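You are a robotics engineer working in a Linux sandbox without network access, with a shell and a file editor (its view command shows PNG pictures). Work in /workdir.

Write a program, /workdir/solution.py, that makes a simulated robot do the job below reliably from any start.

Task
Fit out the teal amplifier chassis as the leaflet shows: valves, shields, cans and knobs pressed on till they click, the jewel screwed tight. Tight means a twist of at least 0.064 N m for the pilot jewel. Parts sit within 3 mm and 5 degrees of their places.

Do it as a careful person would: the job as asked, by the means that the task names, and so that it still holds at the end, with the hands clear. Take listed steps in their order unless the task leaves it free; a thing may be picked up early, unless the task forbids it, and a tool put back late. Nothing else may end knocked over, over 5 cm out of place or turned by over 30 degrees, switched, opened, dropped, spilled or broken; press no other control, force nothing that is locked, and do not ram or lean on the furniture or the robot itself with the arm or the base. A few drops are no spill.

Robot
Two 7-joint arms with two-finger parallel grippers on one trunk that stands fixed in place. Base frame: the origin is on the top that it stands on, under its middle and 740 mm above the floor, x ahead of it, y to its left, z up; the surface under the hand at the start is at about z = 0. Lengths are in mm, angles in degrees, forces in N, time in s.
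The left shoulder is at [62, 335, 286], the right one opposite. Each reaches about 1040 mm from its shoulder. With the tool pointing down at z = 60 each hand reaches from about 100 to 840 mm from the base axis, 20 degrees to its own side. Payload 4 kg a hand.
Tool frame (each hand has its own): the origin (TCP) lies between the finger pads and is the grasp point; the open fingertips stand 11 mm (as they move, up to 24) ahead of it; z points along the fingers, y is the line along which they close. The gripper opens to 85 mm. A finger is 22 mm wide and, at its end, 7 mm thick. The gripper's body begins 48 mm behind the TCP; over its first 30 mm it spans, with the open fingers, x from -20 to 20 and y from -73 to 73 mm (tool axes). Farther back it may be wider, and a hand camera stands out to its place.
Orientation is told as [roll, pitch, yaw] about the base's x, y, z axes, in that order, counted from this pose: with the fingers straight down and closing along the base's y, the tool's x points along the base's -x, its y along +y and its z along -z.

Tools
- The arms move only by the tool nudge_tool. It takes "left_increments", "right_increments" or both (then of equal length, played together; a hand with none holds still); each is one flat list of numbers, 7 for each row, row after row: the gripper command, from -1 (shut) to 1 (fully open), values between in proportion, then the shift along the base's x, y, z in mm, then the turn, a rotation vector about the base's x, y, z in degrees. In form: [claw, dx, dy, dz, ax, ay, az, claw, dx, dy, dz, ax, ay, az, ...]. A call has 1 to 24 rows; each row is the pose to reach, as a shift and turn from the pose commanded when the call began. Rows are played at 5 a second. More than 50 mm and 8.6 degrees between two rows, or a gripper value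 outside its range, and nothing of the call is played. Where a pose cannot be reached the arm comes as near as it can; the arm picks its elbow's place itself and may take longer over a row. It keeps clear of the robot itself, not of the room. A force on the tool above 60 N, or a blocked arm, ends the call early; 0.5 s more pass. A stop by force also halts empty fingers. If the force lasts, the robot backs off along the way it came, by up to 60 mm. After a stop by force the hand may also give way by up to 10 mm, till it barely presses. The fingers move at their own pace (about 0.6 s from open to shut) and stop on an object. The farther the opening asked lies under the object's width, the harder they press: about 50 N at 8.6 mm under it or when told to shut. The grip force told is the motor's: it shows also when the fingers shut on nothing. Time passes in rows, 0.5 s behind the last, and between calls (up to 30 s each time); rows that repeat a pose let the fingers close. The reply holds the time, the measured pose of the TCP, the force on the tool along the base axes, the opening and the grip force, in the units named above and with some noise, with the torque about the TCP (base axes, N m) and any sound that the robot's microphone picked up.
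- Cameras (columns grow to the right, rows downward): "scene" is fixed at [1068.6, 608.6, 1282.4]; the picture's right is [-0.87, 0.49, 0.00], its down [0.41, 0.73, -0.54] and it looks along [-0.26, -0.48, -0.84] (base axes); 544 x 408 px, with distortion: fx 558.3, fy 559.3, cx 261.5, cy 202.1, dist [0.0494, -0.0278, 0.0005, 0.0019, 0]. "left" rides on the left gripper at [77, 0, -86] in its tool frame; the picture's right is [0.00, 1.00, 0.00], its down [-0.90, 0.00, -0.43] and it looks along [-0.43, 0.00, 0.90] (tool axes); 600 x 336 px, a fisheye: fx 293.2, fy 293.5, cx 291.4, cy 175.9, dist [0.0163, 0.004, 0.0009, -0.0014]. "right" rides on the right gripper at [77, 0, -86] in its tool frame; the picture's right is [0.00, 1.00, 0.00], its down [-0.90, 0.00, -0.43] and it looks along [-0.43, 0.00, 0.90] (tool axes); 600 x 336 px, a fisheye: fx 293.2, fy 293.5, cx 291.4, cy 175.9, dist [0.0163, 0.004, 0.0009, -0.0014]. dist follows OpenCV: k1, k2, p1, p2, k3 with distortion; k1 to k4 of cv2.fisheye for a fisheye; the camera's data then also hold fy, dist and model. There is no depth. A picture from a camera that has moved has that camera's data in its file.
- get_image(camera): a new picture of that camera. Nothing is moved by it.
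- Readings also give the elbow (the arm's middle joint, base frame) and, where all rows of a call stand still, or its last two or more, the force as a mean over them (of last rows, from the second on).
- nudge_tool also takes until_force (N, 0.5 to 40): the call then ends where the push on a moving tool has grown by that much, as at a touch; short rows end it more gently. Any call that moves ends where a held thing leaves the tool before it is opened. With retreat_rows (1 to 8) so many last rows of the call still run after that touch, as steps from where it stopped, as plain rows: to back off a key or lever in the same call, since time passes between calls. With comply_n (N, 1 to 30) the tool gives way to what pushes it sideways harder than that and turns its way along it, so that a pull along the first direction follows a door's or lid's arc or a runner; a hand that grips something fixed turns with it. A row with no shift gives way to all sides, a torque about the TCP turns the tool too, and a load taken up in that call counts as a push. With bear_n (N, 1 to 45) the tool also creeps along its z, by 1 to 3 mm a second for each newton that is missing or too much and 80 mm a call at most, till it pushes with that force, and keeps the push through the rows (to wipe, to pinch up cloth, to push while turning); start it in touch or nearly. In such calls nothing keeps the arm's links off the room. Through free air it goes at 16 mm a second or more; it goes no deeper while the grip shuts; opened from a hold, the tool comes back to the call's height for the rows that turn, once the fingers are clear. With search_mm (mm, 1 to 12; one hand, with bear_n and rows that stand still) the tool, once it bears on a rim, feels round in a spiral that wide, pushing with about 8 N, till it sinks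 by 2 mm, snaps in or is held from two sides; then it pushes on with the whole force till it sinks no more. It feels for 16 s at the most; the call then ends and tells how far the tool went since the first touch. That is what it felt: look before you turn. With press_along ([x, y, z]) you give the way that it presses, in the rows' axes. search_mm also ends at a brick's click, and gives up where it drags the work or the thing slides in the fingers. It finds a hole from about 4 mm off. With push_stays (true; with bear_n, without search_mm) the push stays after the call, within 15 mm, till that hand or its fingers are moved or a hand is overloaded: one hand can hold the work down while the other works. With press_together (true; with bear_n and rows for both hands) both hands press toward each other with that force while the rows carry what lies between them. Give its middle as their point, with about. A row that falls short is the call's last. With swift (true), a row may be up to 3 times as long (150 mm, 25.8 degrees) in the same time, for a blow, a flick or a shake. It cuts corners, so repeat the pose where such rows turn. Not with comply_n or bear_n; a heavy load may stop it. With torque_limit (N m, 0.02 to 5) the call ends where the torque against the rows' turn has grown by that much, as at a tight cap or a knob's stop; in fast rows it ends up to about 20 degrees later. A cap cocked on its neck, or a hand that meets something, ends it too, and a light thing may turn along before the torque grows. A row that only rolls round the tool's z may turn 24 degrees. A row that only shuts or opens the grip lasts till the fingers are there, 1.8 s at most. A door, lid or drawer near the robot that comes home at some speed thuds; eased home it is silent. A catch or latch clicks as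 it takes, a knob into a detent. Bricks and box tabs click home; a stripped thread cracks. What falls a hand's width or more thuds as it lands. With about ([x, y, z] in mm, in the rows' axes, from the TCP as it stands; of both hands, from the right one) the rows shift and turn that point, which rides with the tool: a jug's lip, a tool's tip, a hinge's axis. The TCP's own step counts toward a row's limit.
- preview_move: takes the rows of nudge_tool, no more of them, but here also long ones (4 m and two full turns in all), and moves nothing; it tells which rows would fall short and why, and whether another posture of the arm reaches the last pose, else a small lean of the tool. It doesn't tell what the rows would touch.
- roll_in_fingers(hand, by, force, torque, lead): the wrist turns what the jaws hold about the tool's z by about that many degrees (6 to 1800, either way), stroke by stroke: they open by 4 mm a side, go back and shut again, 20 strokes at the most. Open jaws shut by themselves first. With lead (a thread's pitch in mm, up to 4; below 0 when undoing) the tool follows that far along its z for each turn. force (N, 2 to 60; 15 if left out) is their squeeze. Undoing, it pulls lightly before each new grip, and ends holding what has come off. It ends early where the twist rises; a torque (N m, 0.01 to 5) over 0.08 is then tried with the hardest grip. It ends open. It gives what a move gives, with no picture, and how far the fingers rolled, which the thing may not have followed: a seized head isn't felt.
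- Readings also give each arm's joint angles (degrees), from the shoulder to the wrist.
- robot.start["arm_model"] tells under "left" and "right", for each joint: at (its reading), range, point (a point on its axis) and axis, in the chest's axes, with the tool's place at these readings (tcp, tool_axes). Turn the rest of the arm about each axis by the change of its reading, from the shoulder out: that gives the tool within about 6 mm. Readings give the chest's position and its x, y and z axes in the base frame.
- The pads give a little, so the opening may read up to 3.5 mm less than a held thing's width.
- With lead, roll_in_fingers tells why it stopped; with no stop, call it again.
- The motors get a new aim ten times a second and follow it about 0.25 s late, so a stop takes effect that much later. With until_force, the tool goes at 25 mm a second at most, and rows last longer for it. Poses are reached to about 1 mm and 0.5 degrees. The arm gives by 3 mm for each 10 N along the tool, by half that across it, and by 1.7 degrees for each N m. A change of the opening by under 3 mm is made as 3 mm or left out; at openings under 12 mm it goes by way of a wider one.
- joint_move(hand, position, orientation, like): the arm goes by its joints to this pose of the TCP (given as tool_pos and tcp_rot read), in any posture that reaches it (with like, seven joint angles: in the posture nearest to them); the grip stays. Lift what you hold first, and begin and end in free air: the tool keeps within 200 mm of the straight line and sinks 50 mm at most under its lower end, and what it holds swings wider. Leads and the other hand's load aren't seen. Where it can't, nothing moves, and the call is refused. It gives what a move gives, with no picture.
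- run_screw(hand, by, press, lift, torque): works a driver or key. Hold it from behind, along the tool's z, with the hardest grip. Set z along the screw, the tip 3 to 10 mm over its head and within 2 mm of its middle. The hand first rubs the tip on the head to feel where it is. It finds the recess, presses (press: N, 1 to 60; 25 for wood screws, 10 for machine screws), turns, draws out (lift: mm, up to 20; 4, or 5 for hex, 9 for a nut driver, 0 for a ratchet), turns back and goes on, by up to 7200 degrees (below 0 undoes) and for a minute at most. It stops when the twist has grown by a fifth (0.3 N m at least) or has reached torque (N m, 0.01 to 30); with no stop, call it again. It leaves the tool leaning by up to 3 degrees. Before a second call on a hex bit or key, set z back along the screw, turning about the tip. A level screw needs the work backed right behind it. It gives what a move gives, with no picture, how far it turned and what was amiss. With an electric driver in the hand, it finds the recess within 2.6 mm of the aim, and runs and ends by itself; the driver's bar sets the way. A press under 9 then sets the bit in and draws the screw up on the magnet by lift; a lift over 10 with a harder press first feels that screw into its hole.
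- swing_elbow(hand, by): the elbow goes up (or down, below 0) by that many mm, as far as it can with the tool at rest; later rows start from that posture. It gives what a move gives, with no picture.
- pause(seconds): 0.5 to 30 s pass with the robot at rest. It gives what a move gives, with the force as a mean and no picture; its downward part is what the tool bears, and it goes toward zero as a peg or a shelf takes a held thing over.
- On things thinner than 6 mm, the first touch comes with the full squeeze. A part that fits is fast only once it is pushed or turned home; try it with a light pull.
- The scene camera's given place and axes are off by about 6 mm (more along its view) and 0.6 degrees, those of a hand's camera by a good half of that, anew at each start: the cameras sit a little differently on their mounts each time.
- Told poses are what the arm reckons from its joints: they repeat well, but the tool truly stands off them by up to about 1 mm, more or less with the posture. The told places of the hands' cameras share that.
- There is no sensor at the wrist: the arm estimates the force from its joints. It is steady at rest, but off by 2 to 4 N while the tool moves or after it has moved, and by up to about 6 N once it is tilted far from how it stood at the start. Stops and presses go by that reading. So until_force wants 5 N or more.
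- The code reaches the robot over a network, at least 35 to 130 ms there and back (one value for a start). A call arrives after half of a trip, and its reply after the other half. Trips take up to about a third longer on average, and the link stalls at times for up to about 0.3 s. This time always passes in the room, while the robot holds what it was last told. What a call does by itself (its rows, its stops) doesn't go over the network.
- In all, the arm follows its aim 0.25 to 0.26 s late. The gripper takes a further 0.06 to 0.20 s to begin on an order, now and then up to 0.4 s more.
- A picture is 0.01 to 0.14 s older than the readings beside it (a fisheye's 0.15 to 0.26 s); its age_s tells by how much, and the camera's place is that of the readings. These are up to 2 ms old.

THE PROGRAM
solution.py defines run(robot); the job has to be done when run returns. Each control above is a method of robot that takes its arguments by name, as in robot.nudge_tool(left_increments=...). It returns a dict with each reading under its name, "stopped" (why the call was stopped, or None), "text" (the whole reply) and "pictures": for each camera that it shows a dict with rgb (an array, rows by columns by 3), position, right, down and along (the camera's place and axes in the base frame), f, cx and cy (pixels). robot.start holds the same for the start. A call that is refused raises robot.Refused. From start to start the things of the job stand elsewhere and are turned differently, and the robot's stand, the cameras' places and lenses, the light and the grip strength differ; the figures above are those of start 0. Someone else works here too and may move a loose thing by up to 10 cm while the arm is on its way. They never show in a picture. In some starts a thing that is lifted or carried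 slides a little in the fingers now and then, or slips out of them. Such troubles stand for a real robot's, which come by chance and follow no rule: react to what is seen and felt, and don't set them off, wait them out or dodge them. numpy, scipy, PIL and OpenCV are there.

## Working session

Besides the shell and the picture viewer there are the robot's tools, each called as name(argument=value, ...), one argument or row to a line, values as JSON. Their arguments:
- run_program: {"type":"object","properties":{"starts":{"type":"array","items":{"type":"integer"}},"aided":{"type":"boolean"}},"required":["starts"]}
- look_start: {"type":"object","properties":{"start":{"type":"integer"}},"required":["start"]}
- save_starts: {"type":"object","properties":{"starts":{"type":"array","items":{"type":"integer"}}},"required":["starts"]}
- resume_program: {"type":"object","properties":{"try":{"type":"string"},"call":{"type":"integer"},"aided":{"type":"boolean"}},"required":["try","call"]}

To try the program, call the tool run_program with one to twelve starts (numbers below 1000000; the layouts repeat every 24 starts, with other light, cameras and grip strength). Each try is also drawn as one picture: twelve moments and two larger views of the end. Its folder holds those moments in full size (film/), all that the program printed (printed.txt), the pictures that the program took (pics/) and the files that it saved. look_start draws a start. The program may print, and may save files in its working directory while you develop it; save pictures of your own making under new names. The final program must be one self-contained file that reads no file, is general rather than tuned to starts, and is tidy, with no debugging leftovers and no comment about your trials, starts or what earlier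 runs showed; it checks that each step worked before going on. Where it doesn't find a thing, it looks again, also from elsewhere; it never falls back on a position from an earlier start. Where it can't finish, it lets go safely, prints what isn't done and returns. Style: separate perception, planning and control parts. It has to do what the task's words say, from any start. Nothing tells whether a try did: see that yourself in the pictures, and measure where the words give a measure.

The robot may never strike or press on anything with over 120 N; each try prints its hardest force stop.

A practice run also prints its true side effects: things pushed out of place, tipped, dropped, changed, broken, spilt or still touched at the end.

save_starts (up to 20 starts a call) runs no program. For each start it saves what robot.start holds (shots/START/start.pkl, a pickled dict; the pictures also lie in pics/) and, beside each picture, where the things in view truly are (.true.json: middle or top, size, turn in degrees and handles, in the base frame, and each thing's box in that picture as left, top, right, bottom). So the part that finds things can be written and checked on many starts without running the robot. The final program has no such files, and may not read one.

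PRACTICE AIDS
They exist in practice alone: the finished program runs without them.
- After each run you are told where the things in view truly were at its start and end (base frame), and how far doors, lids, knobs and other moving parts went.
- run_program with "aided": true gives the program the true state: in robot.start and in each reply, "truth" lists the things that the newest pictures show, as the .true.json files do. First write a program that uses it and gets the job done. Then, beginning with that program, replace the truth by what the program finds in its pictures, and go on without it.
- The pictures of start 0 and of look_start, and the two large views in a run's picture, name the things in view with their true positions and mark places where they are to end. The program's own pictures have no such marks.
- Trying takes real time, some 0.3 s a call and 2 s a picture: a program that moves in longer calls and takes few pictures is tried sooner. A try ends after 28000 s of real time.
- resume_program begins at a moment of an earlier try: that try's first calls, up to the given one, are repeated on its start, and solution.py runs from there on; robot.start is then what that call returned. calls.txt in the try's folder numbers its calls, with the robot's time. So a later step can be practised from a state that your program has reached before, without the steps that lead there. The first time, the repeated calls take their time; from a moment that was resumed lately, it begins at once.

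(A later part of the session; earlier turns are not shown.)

```bash
cd /workdir; cat src/f_job.py
```

```text
# ======================================================================================
# The job
# ======================================================================================

ABOVE_EVERYTHING = Obstacles([(pose_of((0, 0, 268), np.eye(3)), (2000, 2000, 4))])
SURVEY_DISTANCE, CLOSE_DISTANCE, HAND_DISTANCE = 385.0, 195.0, 140.0
VALVE_NUDGE, LIGHT_DAB, DAB_FORCE, GRIP_PUSH, TIP_PUSH = 4.0, 11.0, 16.0, 44.0, 53.0
JEWEL_TORQUE, JEWEL_THREAD = 0.18, 900.0
DAB_ROUNDS, DABS_A_ROUND, MOST_SETBACKS, MOST_MOVES = 3, 8, 9, 25


class Job:
    def __init__(self, robot):
        self.arms = {side: Arm(robot, side) for side in SHOULDERS}
        self.bench = Bench()
        self.planner = Planner(self.bench)
        self.inspected, self.surveys, self.counted, self.lost_chassis = [], 0, 0, False
        self.setbacks, self.moves = collections.Counter(), collections.Counter()

    # Getting about and looking

    def travel(self, arm, goal, obstacles):
        for attempt in range(4):
            arm.raise_elbow()
            if arm.is_tangled or arm.sag > 60 or attempt == 2:
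                arm.untangle()
            legs = plan_route(arm.side, arm.pose, goal, arm.twist, arm.spheres, obstacles)
            if legs is None or arm.is_tangled:
                raise Setback("there is no free way")
            arm.follow(legs)
            if arm.held and not arm.is_holding:
                raise Setback("the part slipped out")
            if arm.reply["stopped"]:
                self.lost_chassis = True
                raise Setback("the arm touched something on its way")
            if arm.is_at(goal) and not arm.is_tangled:
                return
        raise Setback("the arm fell short")

    def park(self, arm, obstacles):
        outward = np.sign(SHOULDERS[arm.side][1])
        goal = pose_of((480, 560 * outward, 310), turn(UP, 180) @ TOOL_DOWN)
        if not arm.is_at(goal, 30, 180):
            self.travel(arm, goal, obstacles)

    def take_turn(self, side, obstacles):
        """The arm of one side, with the other out of its way."""
        for other in self.arms.values():
            if other.side != side:
                self.park(other, obstacles)
        return self.arms[side]

    def look(self, arm, wishes, distance, obstacles, spread=False):
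        """Views for wishes of (target, direction to see it from, tool pose to stay near or None)."""
        views, used = [], []
        for target, direction, like in wishes:
            like = arm.pose if like is None else like
            plan = plan_look(arm.side, like, target, direction, distance, arm.spheres, obstacles, used if spread else ())
            if plan:
                with contextlib.suppress(Setback):
                    self.travel(arm, plan[0], obstacles)
                    views.append(arm.view(plan[2]))
                    used.append(plan[1])
        return views

    def survey(self):
        """Look over the whole bench from above, each arm taking its own side, and each time from other places."""
        obstacles = ABOVE_EVERYTHING if self.bench.chassis is None else self.bench.obstacles()
        views, straying = [], min(self.surveys, 3) / 3
        for side in SHOULDERS:
            arm, outward = self.take_turn(side, obstacles), np.sign(SHOULDERS[side][1])
            if not arm.held:
                arm.set_opening(FULL_OPENING)
            across = np.array([60, 240, 420]) * outward
            targets = [np.array([x, y, 0]) for row, x in enumerate((770, 600, 440, 300)) for y in across[::(-1) ** (row + 1)]]
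            strays = straying * self.planner.chance.uniform(-1, 1, (len(targets), 3)) * (1 - UP)
            like = pose_of(np.zeros(3), turn(UP, 180) @ TOOL_DOWN)
            wishes = [(target + 50 * stray, unit(UP + 0.4 * stray[[1, 0, 2]]), like) for target, stray in zip(targets, strays)]
            views += self.look(arm, wishes, SURVEY_DISTANCE - 70 * straying, obstacles)
        self.surveys += 1
        if not self.bench.locate(views):
            raise Setback("the chassis is not in sight")
        self.bench.check_fitted(views)
        self.bench.update(views)
        self.inspected, self.counted, self.lost_chassis = [], self.bench.part_count, False
        return views

    def circle_chassis(self, side):
        """Close views of the chassis from all round."""
        obstacles = self.bench.obstacles()
        wishes = [(apply(self.bench.chassis, [(x, 10, DECK_TOP)])[0], turn(UP, 2 * yaw) @ unit([0.5, 0, 1]),
                   pose_of(np.zeros(3), turn(UP, yaw) @ TOOL_DOWN))
                  for x, yaw in zip((-80, 60, -30, 90, -80, 30), range(55, 306, 50))]
        return self.look(self.take_turn(side, obstacles), wishes, CLOSE_DISTANCE, obstacles)

    def get_to_know_bench(self):
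        """Survey the bench, learn from the chassis how the cameras sit on the hands, and read the survey anew with that."""
        views = self.survey()
        close_views = self.circle_chassis("right") + self.circle_chassis("left")
        cameras = [arm.camera for arm in self.arms.values()]
        chassis = fit_layout(self.bench.chassis, self.bench.landmarks(), close_views, cameras, (12, 6, 3, 1.5))[0]
        self.bench.locate(views)
        self.bench.chassis, self.bench.loose = chassis, []
        self.bench.update(views + close_views)
        self.counted = self.bench.part_count

    def inspect(self, side, part):
        """Look closely at a part from three sides, two of them toward its ends."""
        obstacles = self.bench.obstacles()
        arm = self.take_turn(side, obstacles)
        level = frame_along(part.axis)[:, 1]
        lengthwise = np.cross(level, UP)
        slant = 1.1 if part.kind is SHIELD and part.tilt > 45 else 0.55
        directions = [unit(UP + slant * lengthwise), unit(UP + 0.3 * level), unit(UP - slant * lengthwise)]
        views = self.look(arm, [(part.centre, direction, None) for direction in directions], CLOSE_DISTANCE, obstacles, True)
        self.inspected += [body for body in self.bench.update(views) if np.linalg.norm(body.centre - part.centre) < 50]
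        if part in self.bench.loose:
            self.bench.loose.remove(part)
        if not self.inspected:
            raise Setback("the part is not where it was")

    # Handling parts

    def check_held(self, arm, distance=HAND_DISTANCE):
        """Look at how the part sits in the fingers."""
        view = arm.view(distance, with_held=True)
        if not arm.is_holding:
            raise Setback("the part slipped out")
        seen = find_held(arm.held, view, arm.pose)
        if seen and np.linalg.norm(seen.at(0) - arm.held.at(0)) > 3:
            arm.held = seen
        return view

    def pick(self, move):
        part, arm = move.part, self.take_turn(move.side, self.bench.obstacles())
        arm.set_opening(widest_opening(part, move.grasp, self.bench.obstacles(part)))
        self.travel(arm, shifted(move.grasp, UP * HOVER), self.bench.obstacles())
        seen, explained = fit_body(part, [arm.view(HAND_DISTANCE + HOVER)], (0.5, 0.5, 0.1, 0.3, 0.6))
        self.planner.balked.append(part.centre)
        if explained < 12 or np.linalg.norm(seen.centre - part.centre) > 3.5:
            raise Setback("the part is not where it was")
        if arm.feel_to(move.grasp) > 3:
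            raise Setback("something is in the fingers' way")
        arm.set_opening(0)
        arm.held = centred_in_hand(part, arm.pose)
        if not arm.is_holding:
            raise Setback("the fingers missed the part")
        self.planner.balked.pop()
        self.bench.loose.remove(part)
        arm.rise(max(HOVER, hover_for(part.kind)))
        arm.sounds = ""
        return arm

    def hold_over(self, arm, goal, hover):
        """The tool pose that has the held part at a height over a goal, in the goal's attitude."""
        holds = Holds(goal, np.linalg.inv(arm.held.frame)[None], self.bench.obstacles(), hover, (arm.side,), -1.0)
        if holds.merit[arm.side][0] == -np.inf:
            raise Setback("the part cannot be set down there from this grip")
        return shifted(holds.poses[arm.side][0], UP * hover)

    def let_go(self, arm):
        """Open the fingers and lift them. Returns the part as it was held last."""
        part = arm.held.moved(arm.pose)
        arm.set_opening(widest_opening(part, arm.pose, self.bench.obstacles()))
        arm.held = None
        arm.rise(HOVER)
        return part

    def set_down(self, arm, goal):
        self.travel(arm, self.hold_over(arm, goal, 25), self.bench.obstacles())
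        self.check_held(arm)
        target = tool_for(arm.held, goal, arm.pose)
        arm.follow([glide(arm.pose, shifted(target, UP * 10))])
        arm.feel_to(shifted(target, UP * -6), 1.5)
        self.bench.loose.append(Body(goal.kind, self.let_go(arm).centre, goal.axis, 1.0))

    def line_up(self, arm, place):
        """Bring the held part over its place, looking from high above and from close by. Returns the seated tool pose."""
        hover = hover_for(place.kind)
        for rise, distance in ((100 - hover, HAND_DISTANCE + 30), (0, HAND_DISTANCE)):
            goal = shifted(self.hold_over(arm, self.bench.seat(place), hover), UP * rise)
            self.travel(arm, within_reach(arm.side, goal, 715) if rise else goal, self.bench.obstacles())
            if not self.bench.refit_chassis(self.check_held(arm, distance)):
                self.lost_chassis = True
                raise Setback("the chassis is not where it was")
        return tool_for(arm.held, self.bench.seat(place), arm.pose)

    def dab(self, arm, search, seated):
        """Set the held part on its mount at the search's next spot. Whether it has gone in; if not, it is lifted again."""
        place, seat = search.place, self.bench.seat(search.place).at(0)
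        spot = search.next_spot(seat[:2], seated[:2, 1])
        if arm.feel_to(shifted(seated, (*(spot - seat[:2]), max(search.rim, place.rim) + 4)), keep_aim=True) > 5:
            raise Setback("something is in the part's way")
        if place.kind is SHIELD and np.hypot(*arm.load[:2]) > VALVE_NUDGE:
            search.nudges.append((spot, unit(arm.load[:2])))
            return False
        arm.push(LIGHT_DAB if place.kind in (KNOB, JEWEL) else DAB_FORCE, seated[2, 3] - 5)
        height = arm.foot[2] - seat[2]
        if place.kind.plug and search.is_low(height):
            arm.push(DAB_FORCE + 12, seated[2, 3] - 5)
        elif place.kind in (KNOB, JEWEL) and not search.is_in(height):
            search.dabs.append((spot, spot, height))
            arm.feel_round(4, LIGHT_DAB)
            height = arm.foot[2] - seat[2]
        search.dabs.append((spot, arm.foot[:2], height))
        if "snap" in arm.sounds or height > -5 and search.is_in(height):
            return True
        arm.lift_off(max(search.rim, place.rim) + 4 - height)
        if "pop" in arm.sounds or not arm.is_holding or height <= -5:
            arm.rise(hover_for(place.kind))
            raise Setback("the part has come adrift")
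        return False

    def find_mouth(self, arm, place):
        """Dab the held part on its mount till it sinks in, and look again now and then. Returns the seated tool pose."""
        search = foot = None
        for _ in range(DAB_ROUNDS):
            seated = self.line_up(arm, place)
            arm.tare()
            if search is None or np.linalg.norm(arm.held.at(0) - foot) > 2:
                search, foot = MouthSearch(place), arm.held.at(0)
            for _ in range(2 if place.kind in (KNOB, JEWEL) else DABS_A_ROUND):
                if self.dab(arm, search, seated):
                    return seated
            arm.rise(hover_for(place.kind))
        raise Setback("the part did not find the mouth of its mount")

    def leave_on_mount(self, arm, place, height):
        """Let go of a part that stands in its mount's mouth, some height over its seat."""
        self.let_go(arm)
        part = self.bench.seat(place).moved(pose_of(UP * height, np.eye(3)))
        self.bench.loose.append(part)
        return part

    def press_on(self, arm, place, seated):
        """Press a part on till it clicks: by the grip, and with the fingertips where that is not firm enough."""
        arm.push(GRIP_PUSH, seated[2, 3] - 6)
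        part = self.leave_on_mount(arm, place, 2)
        if "snap" not in arm.sounds:
            plan = plan_press(part, self.bench.obstacles(part))
            if plan is None:
                raise Setback("the part's top is out of reach")
            arm = self.take_turn(plan[0], self.bench.obstacles())
            self.travel(arm, shifted(plan[1], UP * 20), self.bench.obstacles())
            arm.set_opening(press_opening(part.kind))
            arm.tare()
            arm.feel_to(shifted(plan[1], UP * -12), 2)
            arm.push(TIP_PUSH, plan[1][2, 3] - 14)
            arm.rise(HOVER)
            if "snap" not in arm.sounds:
                raise Setback("the part did not click")
        self.bench.loose.remove(part)

    def screw_on(self, arm, place, seated):
        """Turn the jewel on, stroke by stroke, till it is found tight twice running, or more often if that is early."""
        part = self.leave_on_mount(arm, place, 1.5)
        plan = plan_strokes(part, self.bench.obstacles(part))
        if plan is None:
            raise Setback("there is no room to turn the jewel")
        side, start, stroke = plan
        arm = self.take_turn(side, self.bench.obstacles())
        self.travel(arm, shifted(start, UP * 20), self.bench.obstacles())
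        arm.set_opening(part.kind.width + 10)
        if arm.feel_to(start) > 3:
            raise Setback("something is in the fingers' way")
        turned, tight_strokes = 0, 0
        while tight_strokes < (2 if turned > JEWEL_THREAD else 4):
            if turned > 2500:
                raise Setback("the jewel does not come tight")
            arm.follow([glide(arm.pose, start)])
            angle, tight = arm.roll(stroke, JEWEL_TORQUE)
            turned, tight_strokes = turned + max(angle, 5), (tight_strokes + 1) * tight
        arm.rise(HOVER)
        self.bench.loose.remove(part)

    def free_hand(self, arm):
        """Put down what an arm still holds, at the worst right below it, and lift the fingers clear."""
        for stop in self.planner.stops_for(arm.held.moved(arm.pose)) if arm.is_holding else ():
            with contextlib.suppress(Setback):
                if arm.is_holding:
                    self.set_down(arm, stop)
        if arm.is_holding:
            arm.feel_to(shifted(arm.pose, -UP * arm.pose[2, 3]))
            self.bench.loose.append(self.let_go(arm))
        elif arm.held or arm.pose[2, 3] < 200:
            arm.set_opening(max(arm.reading("width") + 6, 30))
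            arm.held = None
            arm.rise(HOVER)

    def recover(self, place):
        """After a setback: free the hands, and look over the bench if something may have come adrift."""
        popped = any("pop" in arm.sounds for arm in self.arms.values())
        if popped:
            self.bench.fitted = [other for other in self.bench.fitted if other.xy != place.xy]
        for arm in self.arms.values():
            arm.sounds = ""
            if self.lost_chassis and arm.is_holding:
                arm.rise(100)
            else:
                self.free_hand(arm)
        self.inspected = []
        if popped or self.lost_chassis:
            self.survey()

    # The leaflet's steps

    def next_place(self):
        """Of the first step that is not done, the place with the fewest setbacks; far ones come before near ones."""
        for step in LEAFLET_STEPS:
            if places := [place for place in step if place not in self.bench.fitted]:
                return min(places, key=lambda place: (self.setbacks[place] // 2, -round(self.bench.seat(place).centre[0] / 30)))
        return None

    def advance(self, place):
        """Do the next thing toward filling a place: look for a part, inspect it, or move it."""
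        for arm in self.arms.values():
            if arm.held:
                self.free_hand(arm)
        if self.bench.part_count < min(self.counted, PART_COUNT):
            self.survey()
        move = self.planner.next_move(place, 0.4 * self.setbacks[place], self.inspected)
        if move is None:
            self.survey()
            raise Setback("no part is at hand")
        if move.part not in self.inspected:
            return self.inspect(move.side, move.part)
        self.inspected = []
        arm = self.pick(move)
        if not move.final:
            return self.set_down(arm, move.goal)
        seated = self.find_mouth(arm, place)
        (self.screw_on if place.kind is JEWEL else self.press_on)(arm, place, seated)
        self.bench.fitted.append(place)

    def work(self):
        for _ in range(3):
            with contextlib.suppress(Setback):
                if self.bench.chassis is None:
                    self.get_to_know_bench()
        while self.bench.chassis is not None and (place := self.next_place()):
            self.moves[place] += 1
            if self.setbacks[place] >= MOST_SETBACKS or self.moves[place] > MOST_MOVES:
                break
            try:
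                self.advance(place)
                if not self.next_place():
                    self.bench.check_fitted(self.circle_chassis("left" if self.bench.chassis[1, 3] > 0 else "right"))
            except Setback as setback:
                print(f"{place.kind.name}: {setback}")
                self.setbacks[place] += 1
                with contextlib.suppress(Setback):
                    self.recover(place)

    def stand_back(self):
        for arm in self.arms.values():
            with contextlib.suppress(Setback):
                self.free_hand(arm)
                self.park(arm, ABOVE_EVERYTHING if self.bench.chassis is None else self.bench.obstacles())


def run(robot):
    job = Job(robot)
    job.work()
    job.stand_back()
    missing = [place.kind.name for step in LEAFLET_STEPS for place in step if place not in job.bench.fitted]
    print("Not fitted: " + ", ".join(missing) if missing else "All parts are fitted.")
```

```bash
cd /workdir; cat src/a_models.py src/e_control.py
```

```text
"""Fit out the valve amplifier chassis as its leaflet shows.

The file has five parts: models of the things, perception, planning, control and the job itself.
The table of the segmentation network's weights closes it. Lengths are in mm, angles in degrees,
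forces in N. Poses are 4 x 4 matrices in the base frame.
"""
import base64
import collections
import contextlib
import functools
import itertools
import lzma
from dataclasses import dataclass, field

import cv2
import numpy as np
from scipy.optimize import least_squares
from scipy.spatial.transform import Rotation

# ======================================================================================
# Models
# ======================================================================================

UP = np.array([0.0, 0.0, 1.0])
TOOL_DOWN = np.diag([-1.0, 1.0, -1.0])


def unit(v):
    v = np.asarray(v, float)
    return v / np.maximum(np.linalg.norm(v, axis=-1, keepdims=True), 1e-9)


def dot(a, b):
    return np.sum(a * b, axis=-1)


def angle_between(a, b):
    return np.degrees(np.arccos(np.clip(dot(unit(a), unit(b)), -1, 1)))


def wrap(angle):
    return (angle + 180) % 360 - 180


def heading_of(vector):
    return np.degrees(np.arctan2(vector[..., 1], vector[..., 0]))


def turn(axis, angle):
    """Rotation matrices about an axis; the angle may be an array."""
    vectors = np.asarray(angle, float)[..., None] * unit(axis)
    return Rotation.from_rotvec(vectors.reshape(-1, 3), degrees=True).as_matrix().reshape(vectors.shape + (3,))


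def turn_vector(rotation):
    return Rotation.from_matrix(rotation).as_rotvec(degrees=True)


def pose_of(position, rotation):
    position, rotation = np.asarray(position, float), np.asarray(rotation, float)
    pose = np.zeros(np.broadcast_shapes(position.shape[:-1], rotation.shape[:-2]) + (4, 4))
    pose[..., :3, :3], pose[..., :3, 3], pose[..., 3, 3] = rotation, position, 1
    return pose


def shifted(pose, offset):
    return pose_of(pose[..., :3, 3] + offset, pose[..., :3, :3])


def apply(pose, points):
    return np.asarray(points, float) @ np.swapaxes(pose[..., :3, :3], -1, -2) + pose[..., None, :3, 3]


def frame_along(axis):
    """A rotation whose z is the axis and whose y is level."""
    level = np.cross(UP, axis)
    y = unit(level) if np.linalg.norm(level) > 1e-6 else np.array([0.0, 1.0, 0.0])
    return np.stack([np.cross(y, axis), y, axis], axis=-1)


@dataclass(frozen=True, eq=False)
class Kind:
    """A solid of revolution: convex pieces, each a list of (height over the foot, radius)."""
    name: str
    pieces: tuple
    plug: float = 0.0
    hold: tuple = (0.0, 0.0)
    width: float = 0.0

    @property
    def length(self):
        return self.pieces[-1][-1][0]

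    @property
    def radius(self):
        return max(r for piece in self.pieces for _, r in piece)


RECTIFIER = Kind("rectifier valve", (((0, 9), (11, 9)), ((11, 16.3), (31, 16.3)),
                                     ((31, 15.6), (67, 15.6), (73, 12.5), (77.5, 7), (79, 2))), 11, (11, 68), 32)
POWER_VALVE = Kind("power valve", (((0, 9), (11, 9)), ((11, 18.5), (31, 18.5)),
                                   ((31, 18), (78, 18), (85, 14.5), (91, 8), (93, 2))), 11, (11, 80), 37)
SMALL_VALVE = Kind("small valve", (((0, 5.5), (7, 5.5)), ((7, 9.8), (45, 9.8), (50, 7.5), (53, 3), (55, 0.8))),
                   7, (7, 46), 20)
SHIELD = Kind("valve shield", (((0, 13.4), (62, 13.4)),), 0, (0, 62), 27)
CAN = Kind("capacitor can", (((0, 9), (11, 9)), ((11, 15.7), (59, 15.7))), 11, (11, 59), 31.5)
KNOB = Kind("control knob", (((0, 13.3), (3, 13.3)), ((3, 11.6), (20, 10.8))), 0, (3, 20), 24)
JEWEL = Kind("pilot jewel", (((0, 11), (13, 11)), ((13, 9.6), (17, 9.2), (20.5, 5.5), (22, 1))), 0, (0, 15), 23)
BIG_SOCKET = Kind("big socket", (((0, 16.6),),))
SMALL_SOCKET = Kind("small socket", (((0, 11.3),),))
SHAFT = Kind("shaft", (((0, 6), (3, 6)), ((3, 3), (15, 3))))
STUD = Kind("stud", (((0, 10), (3, 10)), ((3, 4.5), (11, 4.5))))
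BIG_RING = Kind("big holder ring", (((0, 19), (12, 19)),))
SMALL_RING = Kind("small holder ring", (((0, 15.5), (8, 15.5)),))
LEAD_PLUG = Kind("test lead's plug", (((0, 2.5), (15, 5.5)), ((15, 7.3), (49, 7.3)), ((49, 3.2), (79, 3.2))))
PART_KINDS = (RECTIFIER, POWER_VALVE, SMALL_VALVE, SHIELD, CAN, KNOB, JEWEL)
KINDS = PART_KINDS + (BIG_SOCKET, SMALL_SOCKET, SHAFT, STUD, BIG_RING, SMALL_RING, LEAD_PLUG)
MOUNT_FOOT = {BIG_SOCKET: 69.0, SMALL_SOCKET: 65.0, SHAFT: 57.0, STUD: 57.0}


@dataclass(eq=False)
class Body:
    """A thing of some kind in its place; the axis runs from its foot to its top."""
    kind: Kind
    centre: np.ndarray
    axis: np.ndarray = field(default_factory=UP.copy)
    sureness: float = 0.0
    evidence: int = 0

    def at(self, height):
        return self.centre + (np.asarray(height, float)[..., None] - self.kind.length / 2) * self.axis

    @property
    def tilt(self):
        return float(angle_between(self.axis, UP))

    @property
    def rests_flat(self):
        return self.tilt < 1.5 or abs(self.tilt - 90) < 1.5 and self.kind.length > 2 * self.kind.radius

    @property
    def frame(self):
        return pose_of(self.centre, frame_along(self.axis))

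    def span(self, direction):
        """The body's extent along its axis or across it, whichever is nearer to a direction."""
        return self.kind.length if abs(self.axis @ direction) > 0.7 else 2 * self.kind.radius

    def overlaps(self, other):
        """Whether two bodies lie so deep in each other that they cannot both be there."""
        own, others = (body.at(np.linspace(0.25, 0.75, 7) * body.kind.length) for body in (self, other))
        return np.linalg.norm(own[:, None] - others, axis=-1).min() < 0.6 * (self.kind.radius + other.kind.radius)

    def moved(self, pose):
        return Body(self.kind, apply(pose, [self.centre])[0], pose[:3, :3] @ self.axis)


def level_pose(x, y, yaw):
    return pose_of(np.stack(np.broadcast_arrays(x, y, 0.0), axis=-1), turn(UP, yaw))


def standing(kind, foot):
    return Body(kind, np.asarray(foot, float) + UP * kind.length / 2)


def lying(kind, point, heading):
    return Body(kind, np.asarray(point, float) + UP * kind.width / 2, turn(UP, heading)[:, 0])


class Obstacles:
    """Boxes, given as (pose, half size), and bodies, with the distance of spheres from them."""

    def __init__(self, boxes=(), bodies=()):
        self.solids = [(pose, np.asarray(half, float)) for pose, half in boxes]
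        for body in bodies:
            for piece in body.kind.pieces:
                low, high = piece[0][0], piece[-1][0]
                self.solids.append((pose_of(body.at((low + high) / 2), frame_along(body.axis)),
                                    np.array([max(r for _, r in piece), (high - low) / 2])))

    def distances(self, centres, radii, enough=15.0):
        """Each sphere's distance from the nearest solid, up to `enough`."""
        points = np.ascontiguousarray(centres.reshape(-1, 3).T, np.float32)
        radii = np.broadcast_to(radii, centres.shape[:-1]).astype(np.float32).ravel()
        result = np.full(len(radii), enough, np.float32)
        low, high = (points - radii).min(axis=1, initial=np.inf), (points + radii).max(axis=1, initial=-np.inf)
        for pose, half in self.solids:
            middle, bound = pose[:3, 3], abs(pose[:3, :3]) @ (half if len(half) == 3 else half[[0, 0, 1]]) + enough
            if np.all(middle + bound > low) and np.all(middle - bound < high):
                near = np.flatnonzero(points[2] - radii < np.float32(middle[2] + bound[2]))
                for k in (0, 1):
                    near = near[abs(points[k, near] - middle[k]) - radii[near] < bound[k]]
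                local = abs(pose[:3, :3].T @ (points[:, near] - middle[:, None]))
                out = (local if len(half) == 3 else np.array([np.hypot(*local[:2]), local[2]])) - half[:, None]
                distance = np.linalg.norm(np.maximum(out, 0), axis=0) + np.minimum(out.max(axis=0), 0)
                result[near] = np.minimum(result[near], distance - radii[near])
        return result.reshape(centres.shape[:-1])

    def gap(self, poses, spheres, enough=15.0):
        """For each pose, the least distance of the spheres (x, y, z, radius) that ride with it."""
        batches = np.array_split(poses.reshape(-1, 4, 4), poses.size // 20000 + 1)
        gaps = [self.distances(apply(batch, spheres[:, :3]), spheres[:, 3], enough).min(axis=-1) for batch in batches]
        return np.concatenate(gaps).reshape(poses.shape[:-2])


BOARD_TOP = 12.0
DECK_TOP = 57.0
# Boxes of the chassis in its own frame, as (middle, half size): the deck and two transformers.
CHASSIS_BOXES = (((0, 0, 34.5), (185, 100, 22.5)), ((-139, 68, 84.5), (32, 23, 27.5)), ((148.5, 68, 84.5), (25, 23, 27.5)))


@dataclass(frozen=True)
class Place:
    """A place on the deck: the part that goes there, the mount that takes it, and the seated foot's height."""
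    kind: Kind
    mount: Kind
    xy: tuple
    seat: float

    @property
    def rim(self):
        """How high over its seat the part stands when it misses the mount's mouth."""
        return MOUNT_FOOT[self.mount] + self.mount.length - self.seat

    @property
    def seated(self):
        return standing(self.kind, (*self.xy, self.seat))


SMALL_XY = ((0, 2), (62, 2), (124, 2))
LEAFLET_STEPS = (
    (Place(RECTIFIER, BIG_SOCKET, (-56, 66), 58),) + tuple(Place(POWER_VALVE, BIG_SOCKET, (x, 66), 58) for x in (12, 80)),
    tuple(Place(SMALL_VALVE, SMALL_SOCKET, xy, 58) for xy in SMALL_XY),
    tuple(Place(SHIELD, SMALL_SOCKET, xy, 57) for xy in SMALL_XY),
    tuple(Place(CAN, BIG_SOCKET, (x, -4), 58) for x in (-140, -72)),
    (Place(JEWEL, STUD, (-140, -66), 59.5),) + tuple(Place(KNOB, SHAFT, (x, -62), 60) for x in (-50, 12, 74, 136)),
)
PART_COUNT = sum(map(len, LEAFLET_STEPS))
MOUNTS = {place.xy: standing(place.mount, (*place.xy, MOUNT_FOOT[place.mount])) for step in LEAFLET_STEPS for place in step}

# The board in its own frame: half its size and the rings that it carries.
BOARD_HALF = (158.0, 379.0, 6.0)
BOARD_RINGS = [standing(BIG_RING if y < 0 or (x, y) == (-115, 260) else SMALL_RING, (x, y, BOARD_TOP))
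               for x in (-115, -40) for y in (-335, -260, 260, 335)]
LEAFLET_HALF, LEAFLET_LEAN = (6.0, 211.0, 148.5), 27.0
LEAD_THICKNESS = 4.0

FULL_OPENING = 85.0
PAD_LENGTH = 37.5
PAD_HALF_WIDTH = 11.0
CAMERA_IN_TOOL = pose_of([77, 0, -86], np.array([[0, 1, 0], [-0.9029, 0, -0.4298], [-0.4298, 0, 0.9029]]).T)


def tip_ahead(opening):
    """How far the fingertips stand ahead of the TCP; the fingers swing on 57 mm links."""
    return 24.3 - 57 + np.sqrt(57 ** 2 - (opening / 2 - 5.4) ** 2)


# ======================================================================================
# Control
# ======================================================================================

class Setback(Exception):
    """A step that did not go as planned."""


class Arm:
    """One arm with its gripper and its camera.

    `held` is the part in its fingers, in the tool's frame. `aim` is the commanded pose while the tool
    presses on something; otherwise moves are reckoned from the measured pose.
    """

    TOUCH = 8.0
    GIVE = 0.3
    SAFE_HEIGHT = 380.0
    ELBOW_DRIFT = (-0.2, 0, 0, 0, 0.3, 0, -0.15)

    def __init__(self, robot, side):
        self.robot, self.side, self.reply = robot, side, robot.start
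        self.model, self.camera = robot.start["arm_model"][side], Camera()
        self.opening, self.held, self.aim = FULL_OPENING, None, None
        self.unloaded, self.sounds = np.zeros(3), ""

    def reading(self, name):
        return self.reply[f"{self.side}_{name}"]

    @property
    def pose(self):
        rotation = Rotation.from_euler("xyz", self.reading("tcp_rot"), degrees=True).as_matrix() @ TOOL_DOWN
        return pose_of(self.reading("tool_pos"), rotation)

    @property
    def commanded(self):
        return self.pose if self.aim is None else self.aim

    @property
    def load(self):
        return self.reading("force") - self.unloaded

    @property
    def twist(self):
        """The last joint's angle, counted about the tool's z."""
        return np.sign(np.dot(self.model["axis"][6], self.model["tool_axes"][2])) * self.reading("joint angles")[6]

    @property
    def sag(self):
        """How far the elbow is below its top, where routes are planned to have it."""
        return Posture(self.side, self.pose).elbow[2] - self.reading("elbow")[2]

    @property
    def is_tangled(self):
        """Whether the shoulder or the wrist is turned inside out."""
        joints = self.reading("joint angles")
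        return joints[1] < 0 or joints[5] < 0

    @property
    def spheres(self):
        return hand_spheres(max(self.reading("width"), self.opening), self.held)

    @property
    def foot(self):
        return self.held.moved(self.pose).at(0)

    @property
    def is_holding(self):
        """Whether the fingers are as far apart as the held part needs."""
        if self.held is None:
            return False
        slack = self.reading("width") - self.held.span([0, 1, 0])
        return self.held.kind.width - 2 * self.held.kind.radius - 6 < slack < 3

    def is_at(self, goal, distance=2.0, angle=1.5):
        offset = np.linalg.inv(goal) @ self.pose
        return np.linalg.norm(offset[:3, 3]) < distance and np.linalg.norm(turn_vector(offset[:3, :3])) < angle

    def order(self, control, **arguments):
        try:
            self.reply = getattr(self.robot, control)(**arguments)
        except self.robot.Refused as refusal:
            raise Setback(f"the robot refused: {refusal}") from None
        self.sounds += "".join(line for line in self.reply["text"].splitlines() if line.startswith("heard"))
        self.aim = None

    def view(self, distance, with_held=False):
        picture = self.robot.get_image(camera=self.side)["pictures"][self.side]
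        return View(picture, self.camera, self.reading("width"), distance, None if with_held else self.held)

    def play(self, poses, keep_aim=False, **options):
        """Play poses as rows. False if the robot stopped before their end."""
        for first in range(0, len(poses), 24):
            chunk, here = np.asarray(poses[first:first + 24]), self.commanded
            rows = np.column_stack([np.full(len(chunk), 2 * self.opening / FULL_OPENING - 1), chunk[:, :3, 3] - here[:3, 3],
                                    turn_vector(chunk[:, :3, :3] @ here[:3, :3].T)])
            self.order("nudge_tool", **{f"{self.side}_increments": rows.ravel().tolist()}, **options)
            if self.reply["stopped"]:
                return False
            self.aim = chunk[-1] if keep_aim else None
        return True

    def follow(self, legs):
        """Go along the legs of a route, with a short rest at each corner: briskly, but slower when coming down low.

        The elbow drifts from its top as the other joints turn, so the way is gone in stages, and it is raised after each.
        """
        poses, was_tangled = [self.pose], self.is_tangled
        for leg in legs:
            sinking = (np.diff(leg[:, 2, 3], prepend=leg[0, 2, 3]) < -5) & (leg[:, 2, 3] < 210)
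            for pose in (*leg[sinking | (np.arange(len(leg))[::-1] % 3 == 0)], leg[-1]):
                poses += list(glide(poses[-1], pose, 42, 8))
        posture = Posture(self.side, np.array(poses))
        drift = np.cumsum(abs(wrap(np.diff(posture.joints, axis=0)) @ self.ELBOW_DRIFT))
        for stage in np.split(np.array(poses[1:]), np.flatnonzero(np.diff(drift // 32)) + 1):
            for chunk in np.array_split(stage, np.ceil(len(stage) / 24)):
                if not self.play(chunk) or not self.is_at(chunk[-1], 4, 1.3):
                    return
            if self.is_tangled and not was_tangled:
                return
            self.raise_elbow()

    def raise_elbow(self):
        if self.sag > 15 and not self.is_tangled:
            with contextlib.suppress(Setback):
                self.order("swing_elbow", hand=self.side, by=float(self.sag))

    def tool_at(self, joints):
        """The tool's pose for some joint angles."""
        pose = pose_of(self.reply["chest position"], np.transpose(self.reply["chest axes"]))
        for point, axis, change in zip(self.model["point"], self.model["axis"], joints - self.model["at"]):
            pose = pose @ pose_of(point - turn(axis, change) @ point, turn(axis, change))
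        return pose @ pose_of(self.model["tcp"], np.transpose(self.model["tool_axes"]))

    def untangle(self):
        """Raise the arm, and there turn it, by short moves of its joints, into the posture that routes are planned for."""
        self.rise(max(self.SAFE_HEIGHT - self.pose[2, 3], 0))
        present = np.array(self.reading("joint angles"))
        raised = np.array([0, 18, 0, 80, 0, 35, 0])
        for start, goal in itertools.pairwise((present, raised + present * (raised == 0), raised)):
            for joints in np.linspace(start, goal, int(abs(goal - start).max() / 30) + 2)[1:]:
                pose = self.tool_at(joints)
                orientation = Rotation.from_matrix(pose[:3, :3] @ TOOL_DOWN).as_euler("xyz", degrees=True)
                with contextlib.suppress(Setback):
                    self.order("joint_move", hand=self.side, position=pose[:3, 3].tolist(), orientation=orientation.tolist(),
                               like=joints.tolist())

    def rise(self, height):
        self.follow([within_reach(self.side, glide(self.pose, shifted(self.pose, UP * height), 6))])

    def lift_off(self, height):
        """Take the push off and lift the tool straight up by a small height."""
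        self.play([shifted(self.commanded, UP * (self.pose[2, 3] - self.commanded[2, 3] + height))] * 2, keep_aim=True)

    def feel_to(self, goal, step=4.0, **options):
        """Go straight to a pose but stop at a touch. Returns how far short of it the tool is."""
        self.play(glide(self.commanded, goal, step), until_force=self.TOUCH, **options)
        return np.linalg.norm(self.pose[:3, 3] - goal[:3, 3])

    def set_opening(self, opening):
        self.opening = float(min(opening, FULL_OPENING))
        self.play([self.pose] * 2)

    def tare(self):
        """Take the present force as that of the free tool, and forget what was heard."""
        self.unloaded, self.sounds = np.array(self.reading("force")), ""

    def push(self, force, floor):
        """Push down, giving way to the sides, till something snaps in, the force is reached or the TCP is down at a height."""
        for _ in range(25):
            load = self.load
            if "snap" in self.sounds or load[2] > force - 2 or self.pose[2, 3] < floor:
                break
            sideways = unit(load * (1 - UP)) * max(np.hypot(*load[:2]) - 2.5, 0)
            step = self.GIVE * (0.8 * sideways - np.clip(force - load[2] + 2, 7, 14) * UP)
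            if not self.play([shifted(self.commanded, step * share) for share in (0.5, 1, 1)], keep_aim=True):
                break

    def feel_round(self, radius, force):
        """Rub the held part on what it touches, in a spiral, till it sinks in."""
        self.play([self.commanded] * 5, bear_n=force, search_mm=radius, press_along=[0, 0, -1])

    def roll(self, angle, torque):
        """Screw what stands between the fingers. Returns the angle turned and whether the twist has risen to the torque."""
        self.order("roll_in_fingers", hand=self.side, by=float(angle), force=15, torque=torque, lead=1)
        self.opening, why = self.reading("width"), self.reply["stopped"]
        if why and "torque asked" not in why:
            raise Setback(f"the screwing stopped: {why}")
        return self.reply["fingers rolled"], bool(why)
```

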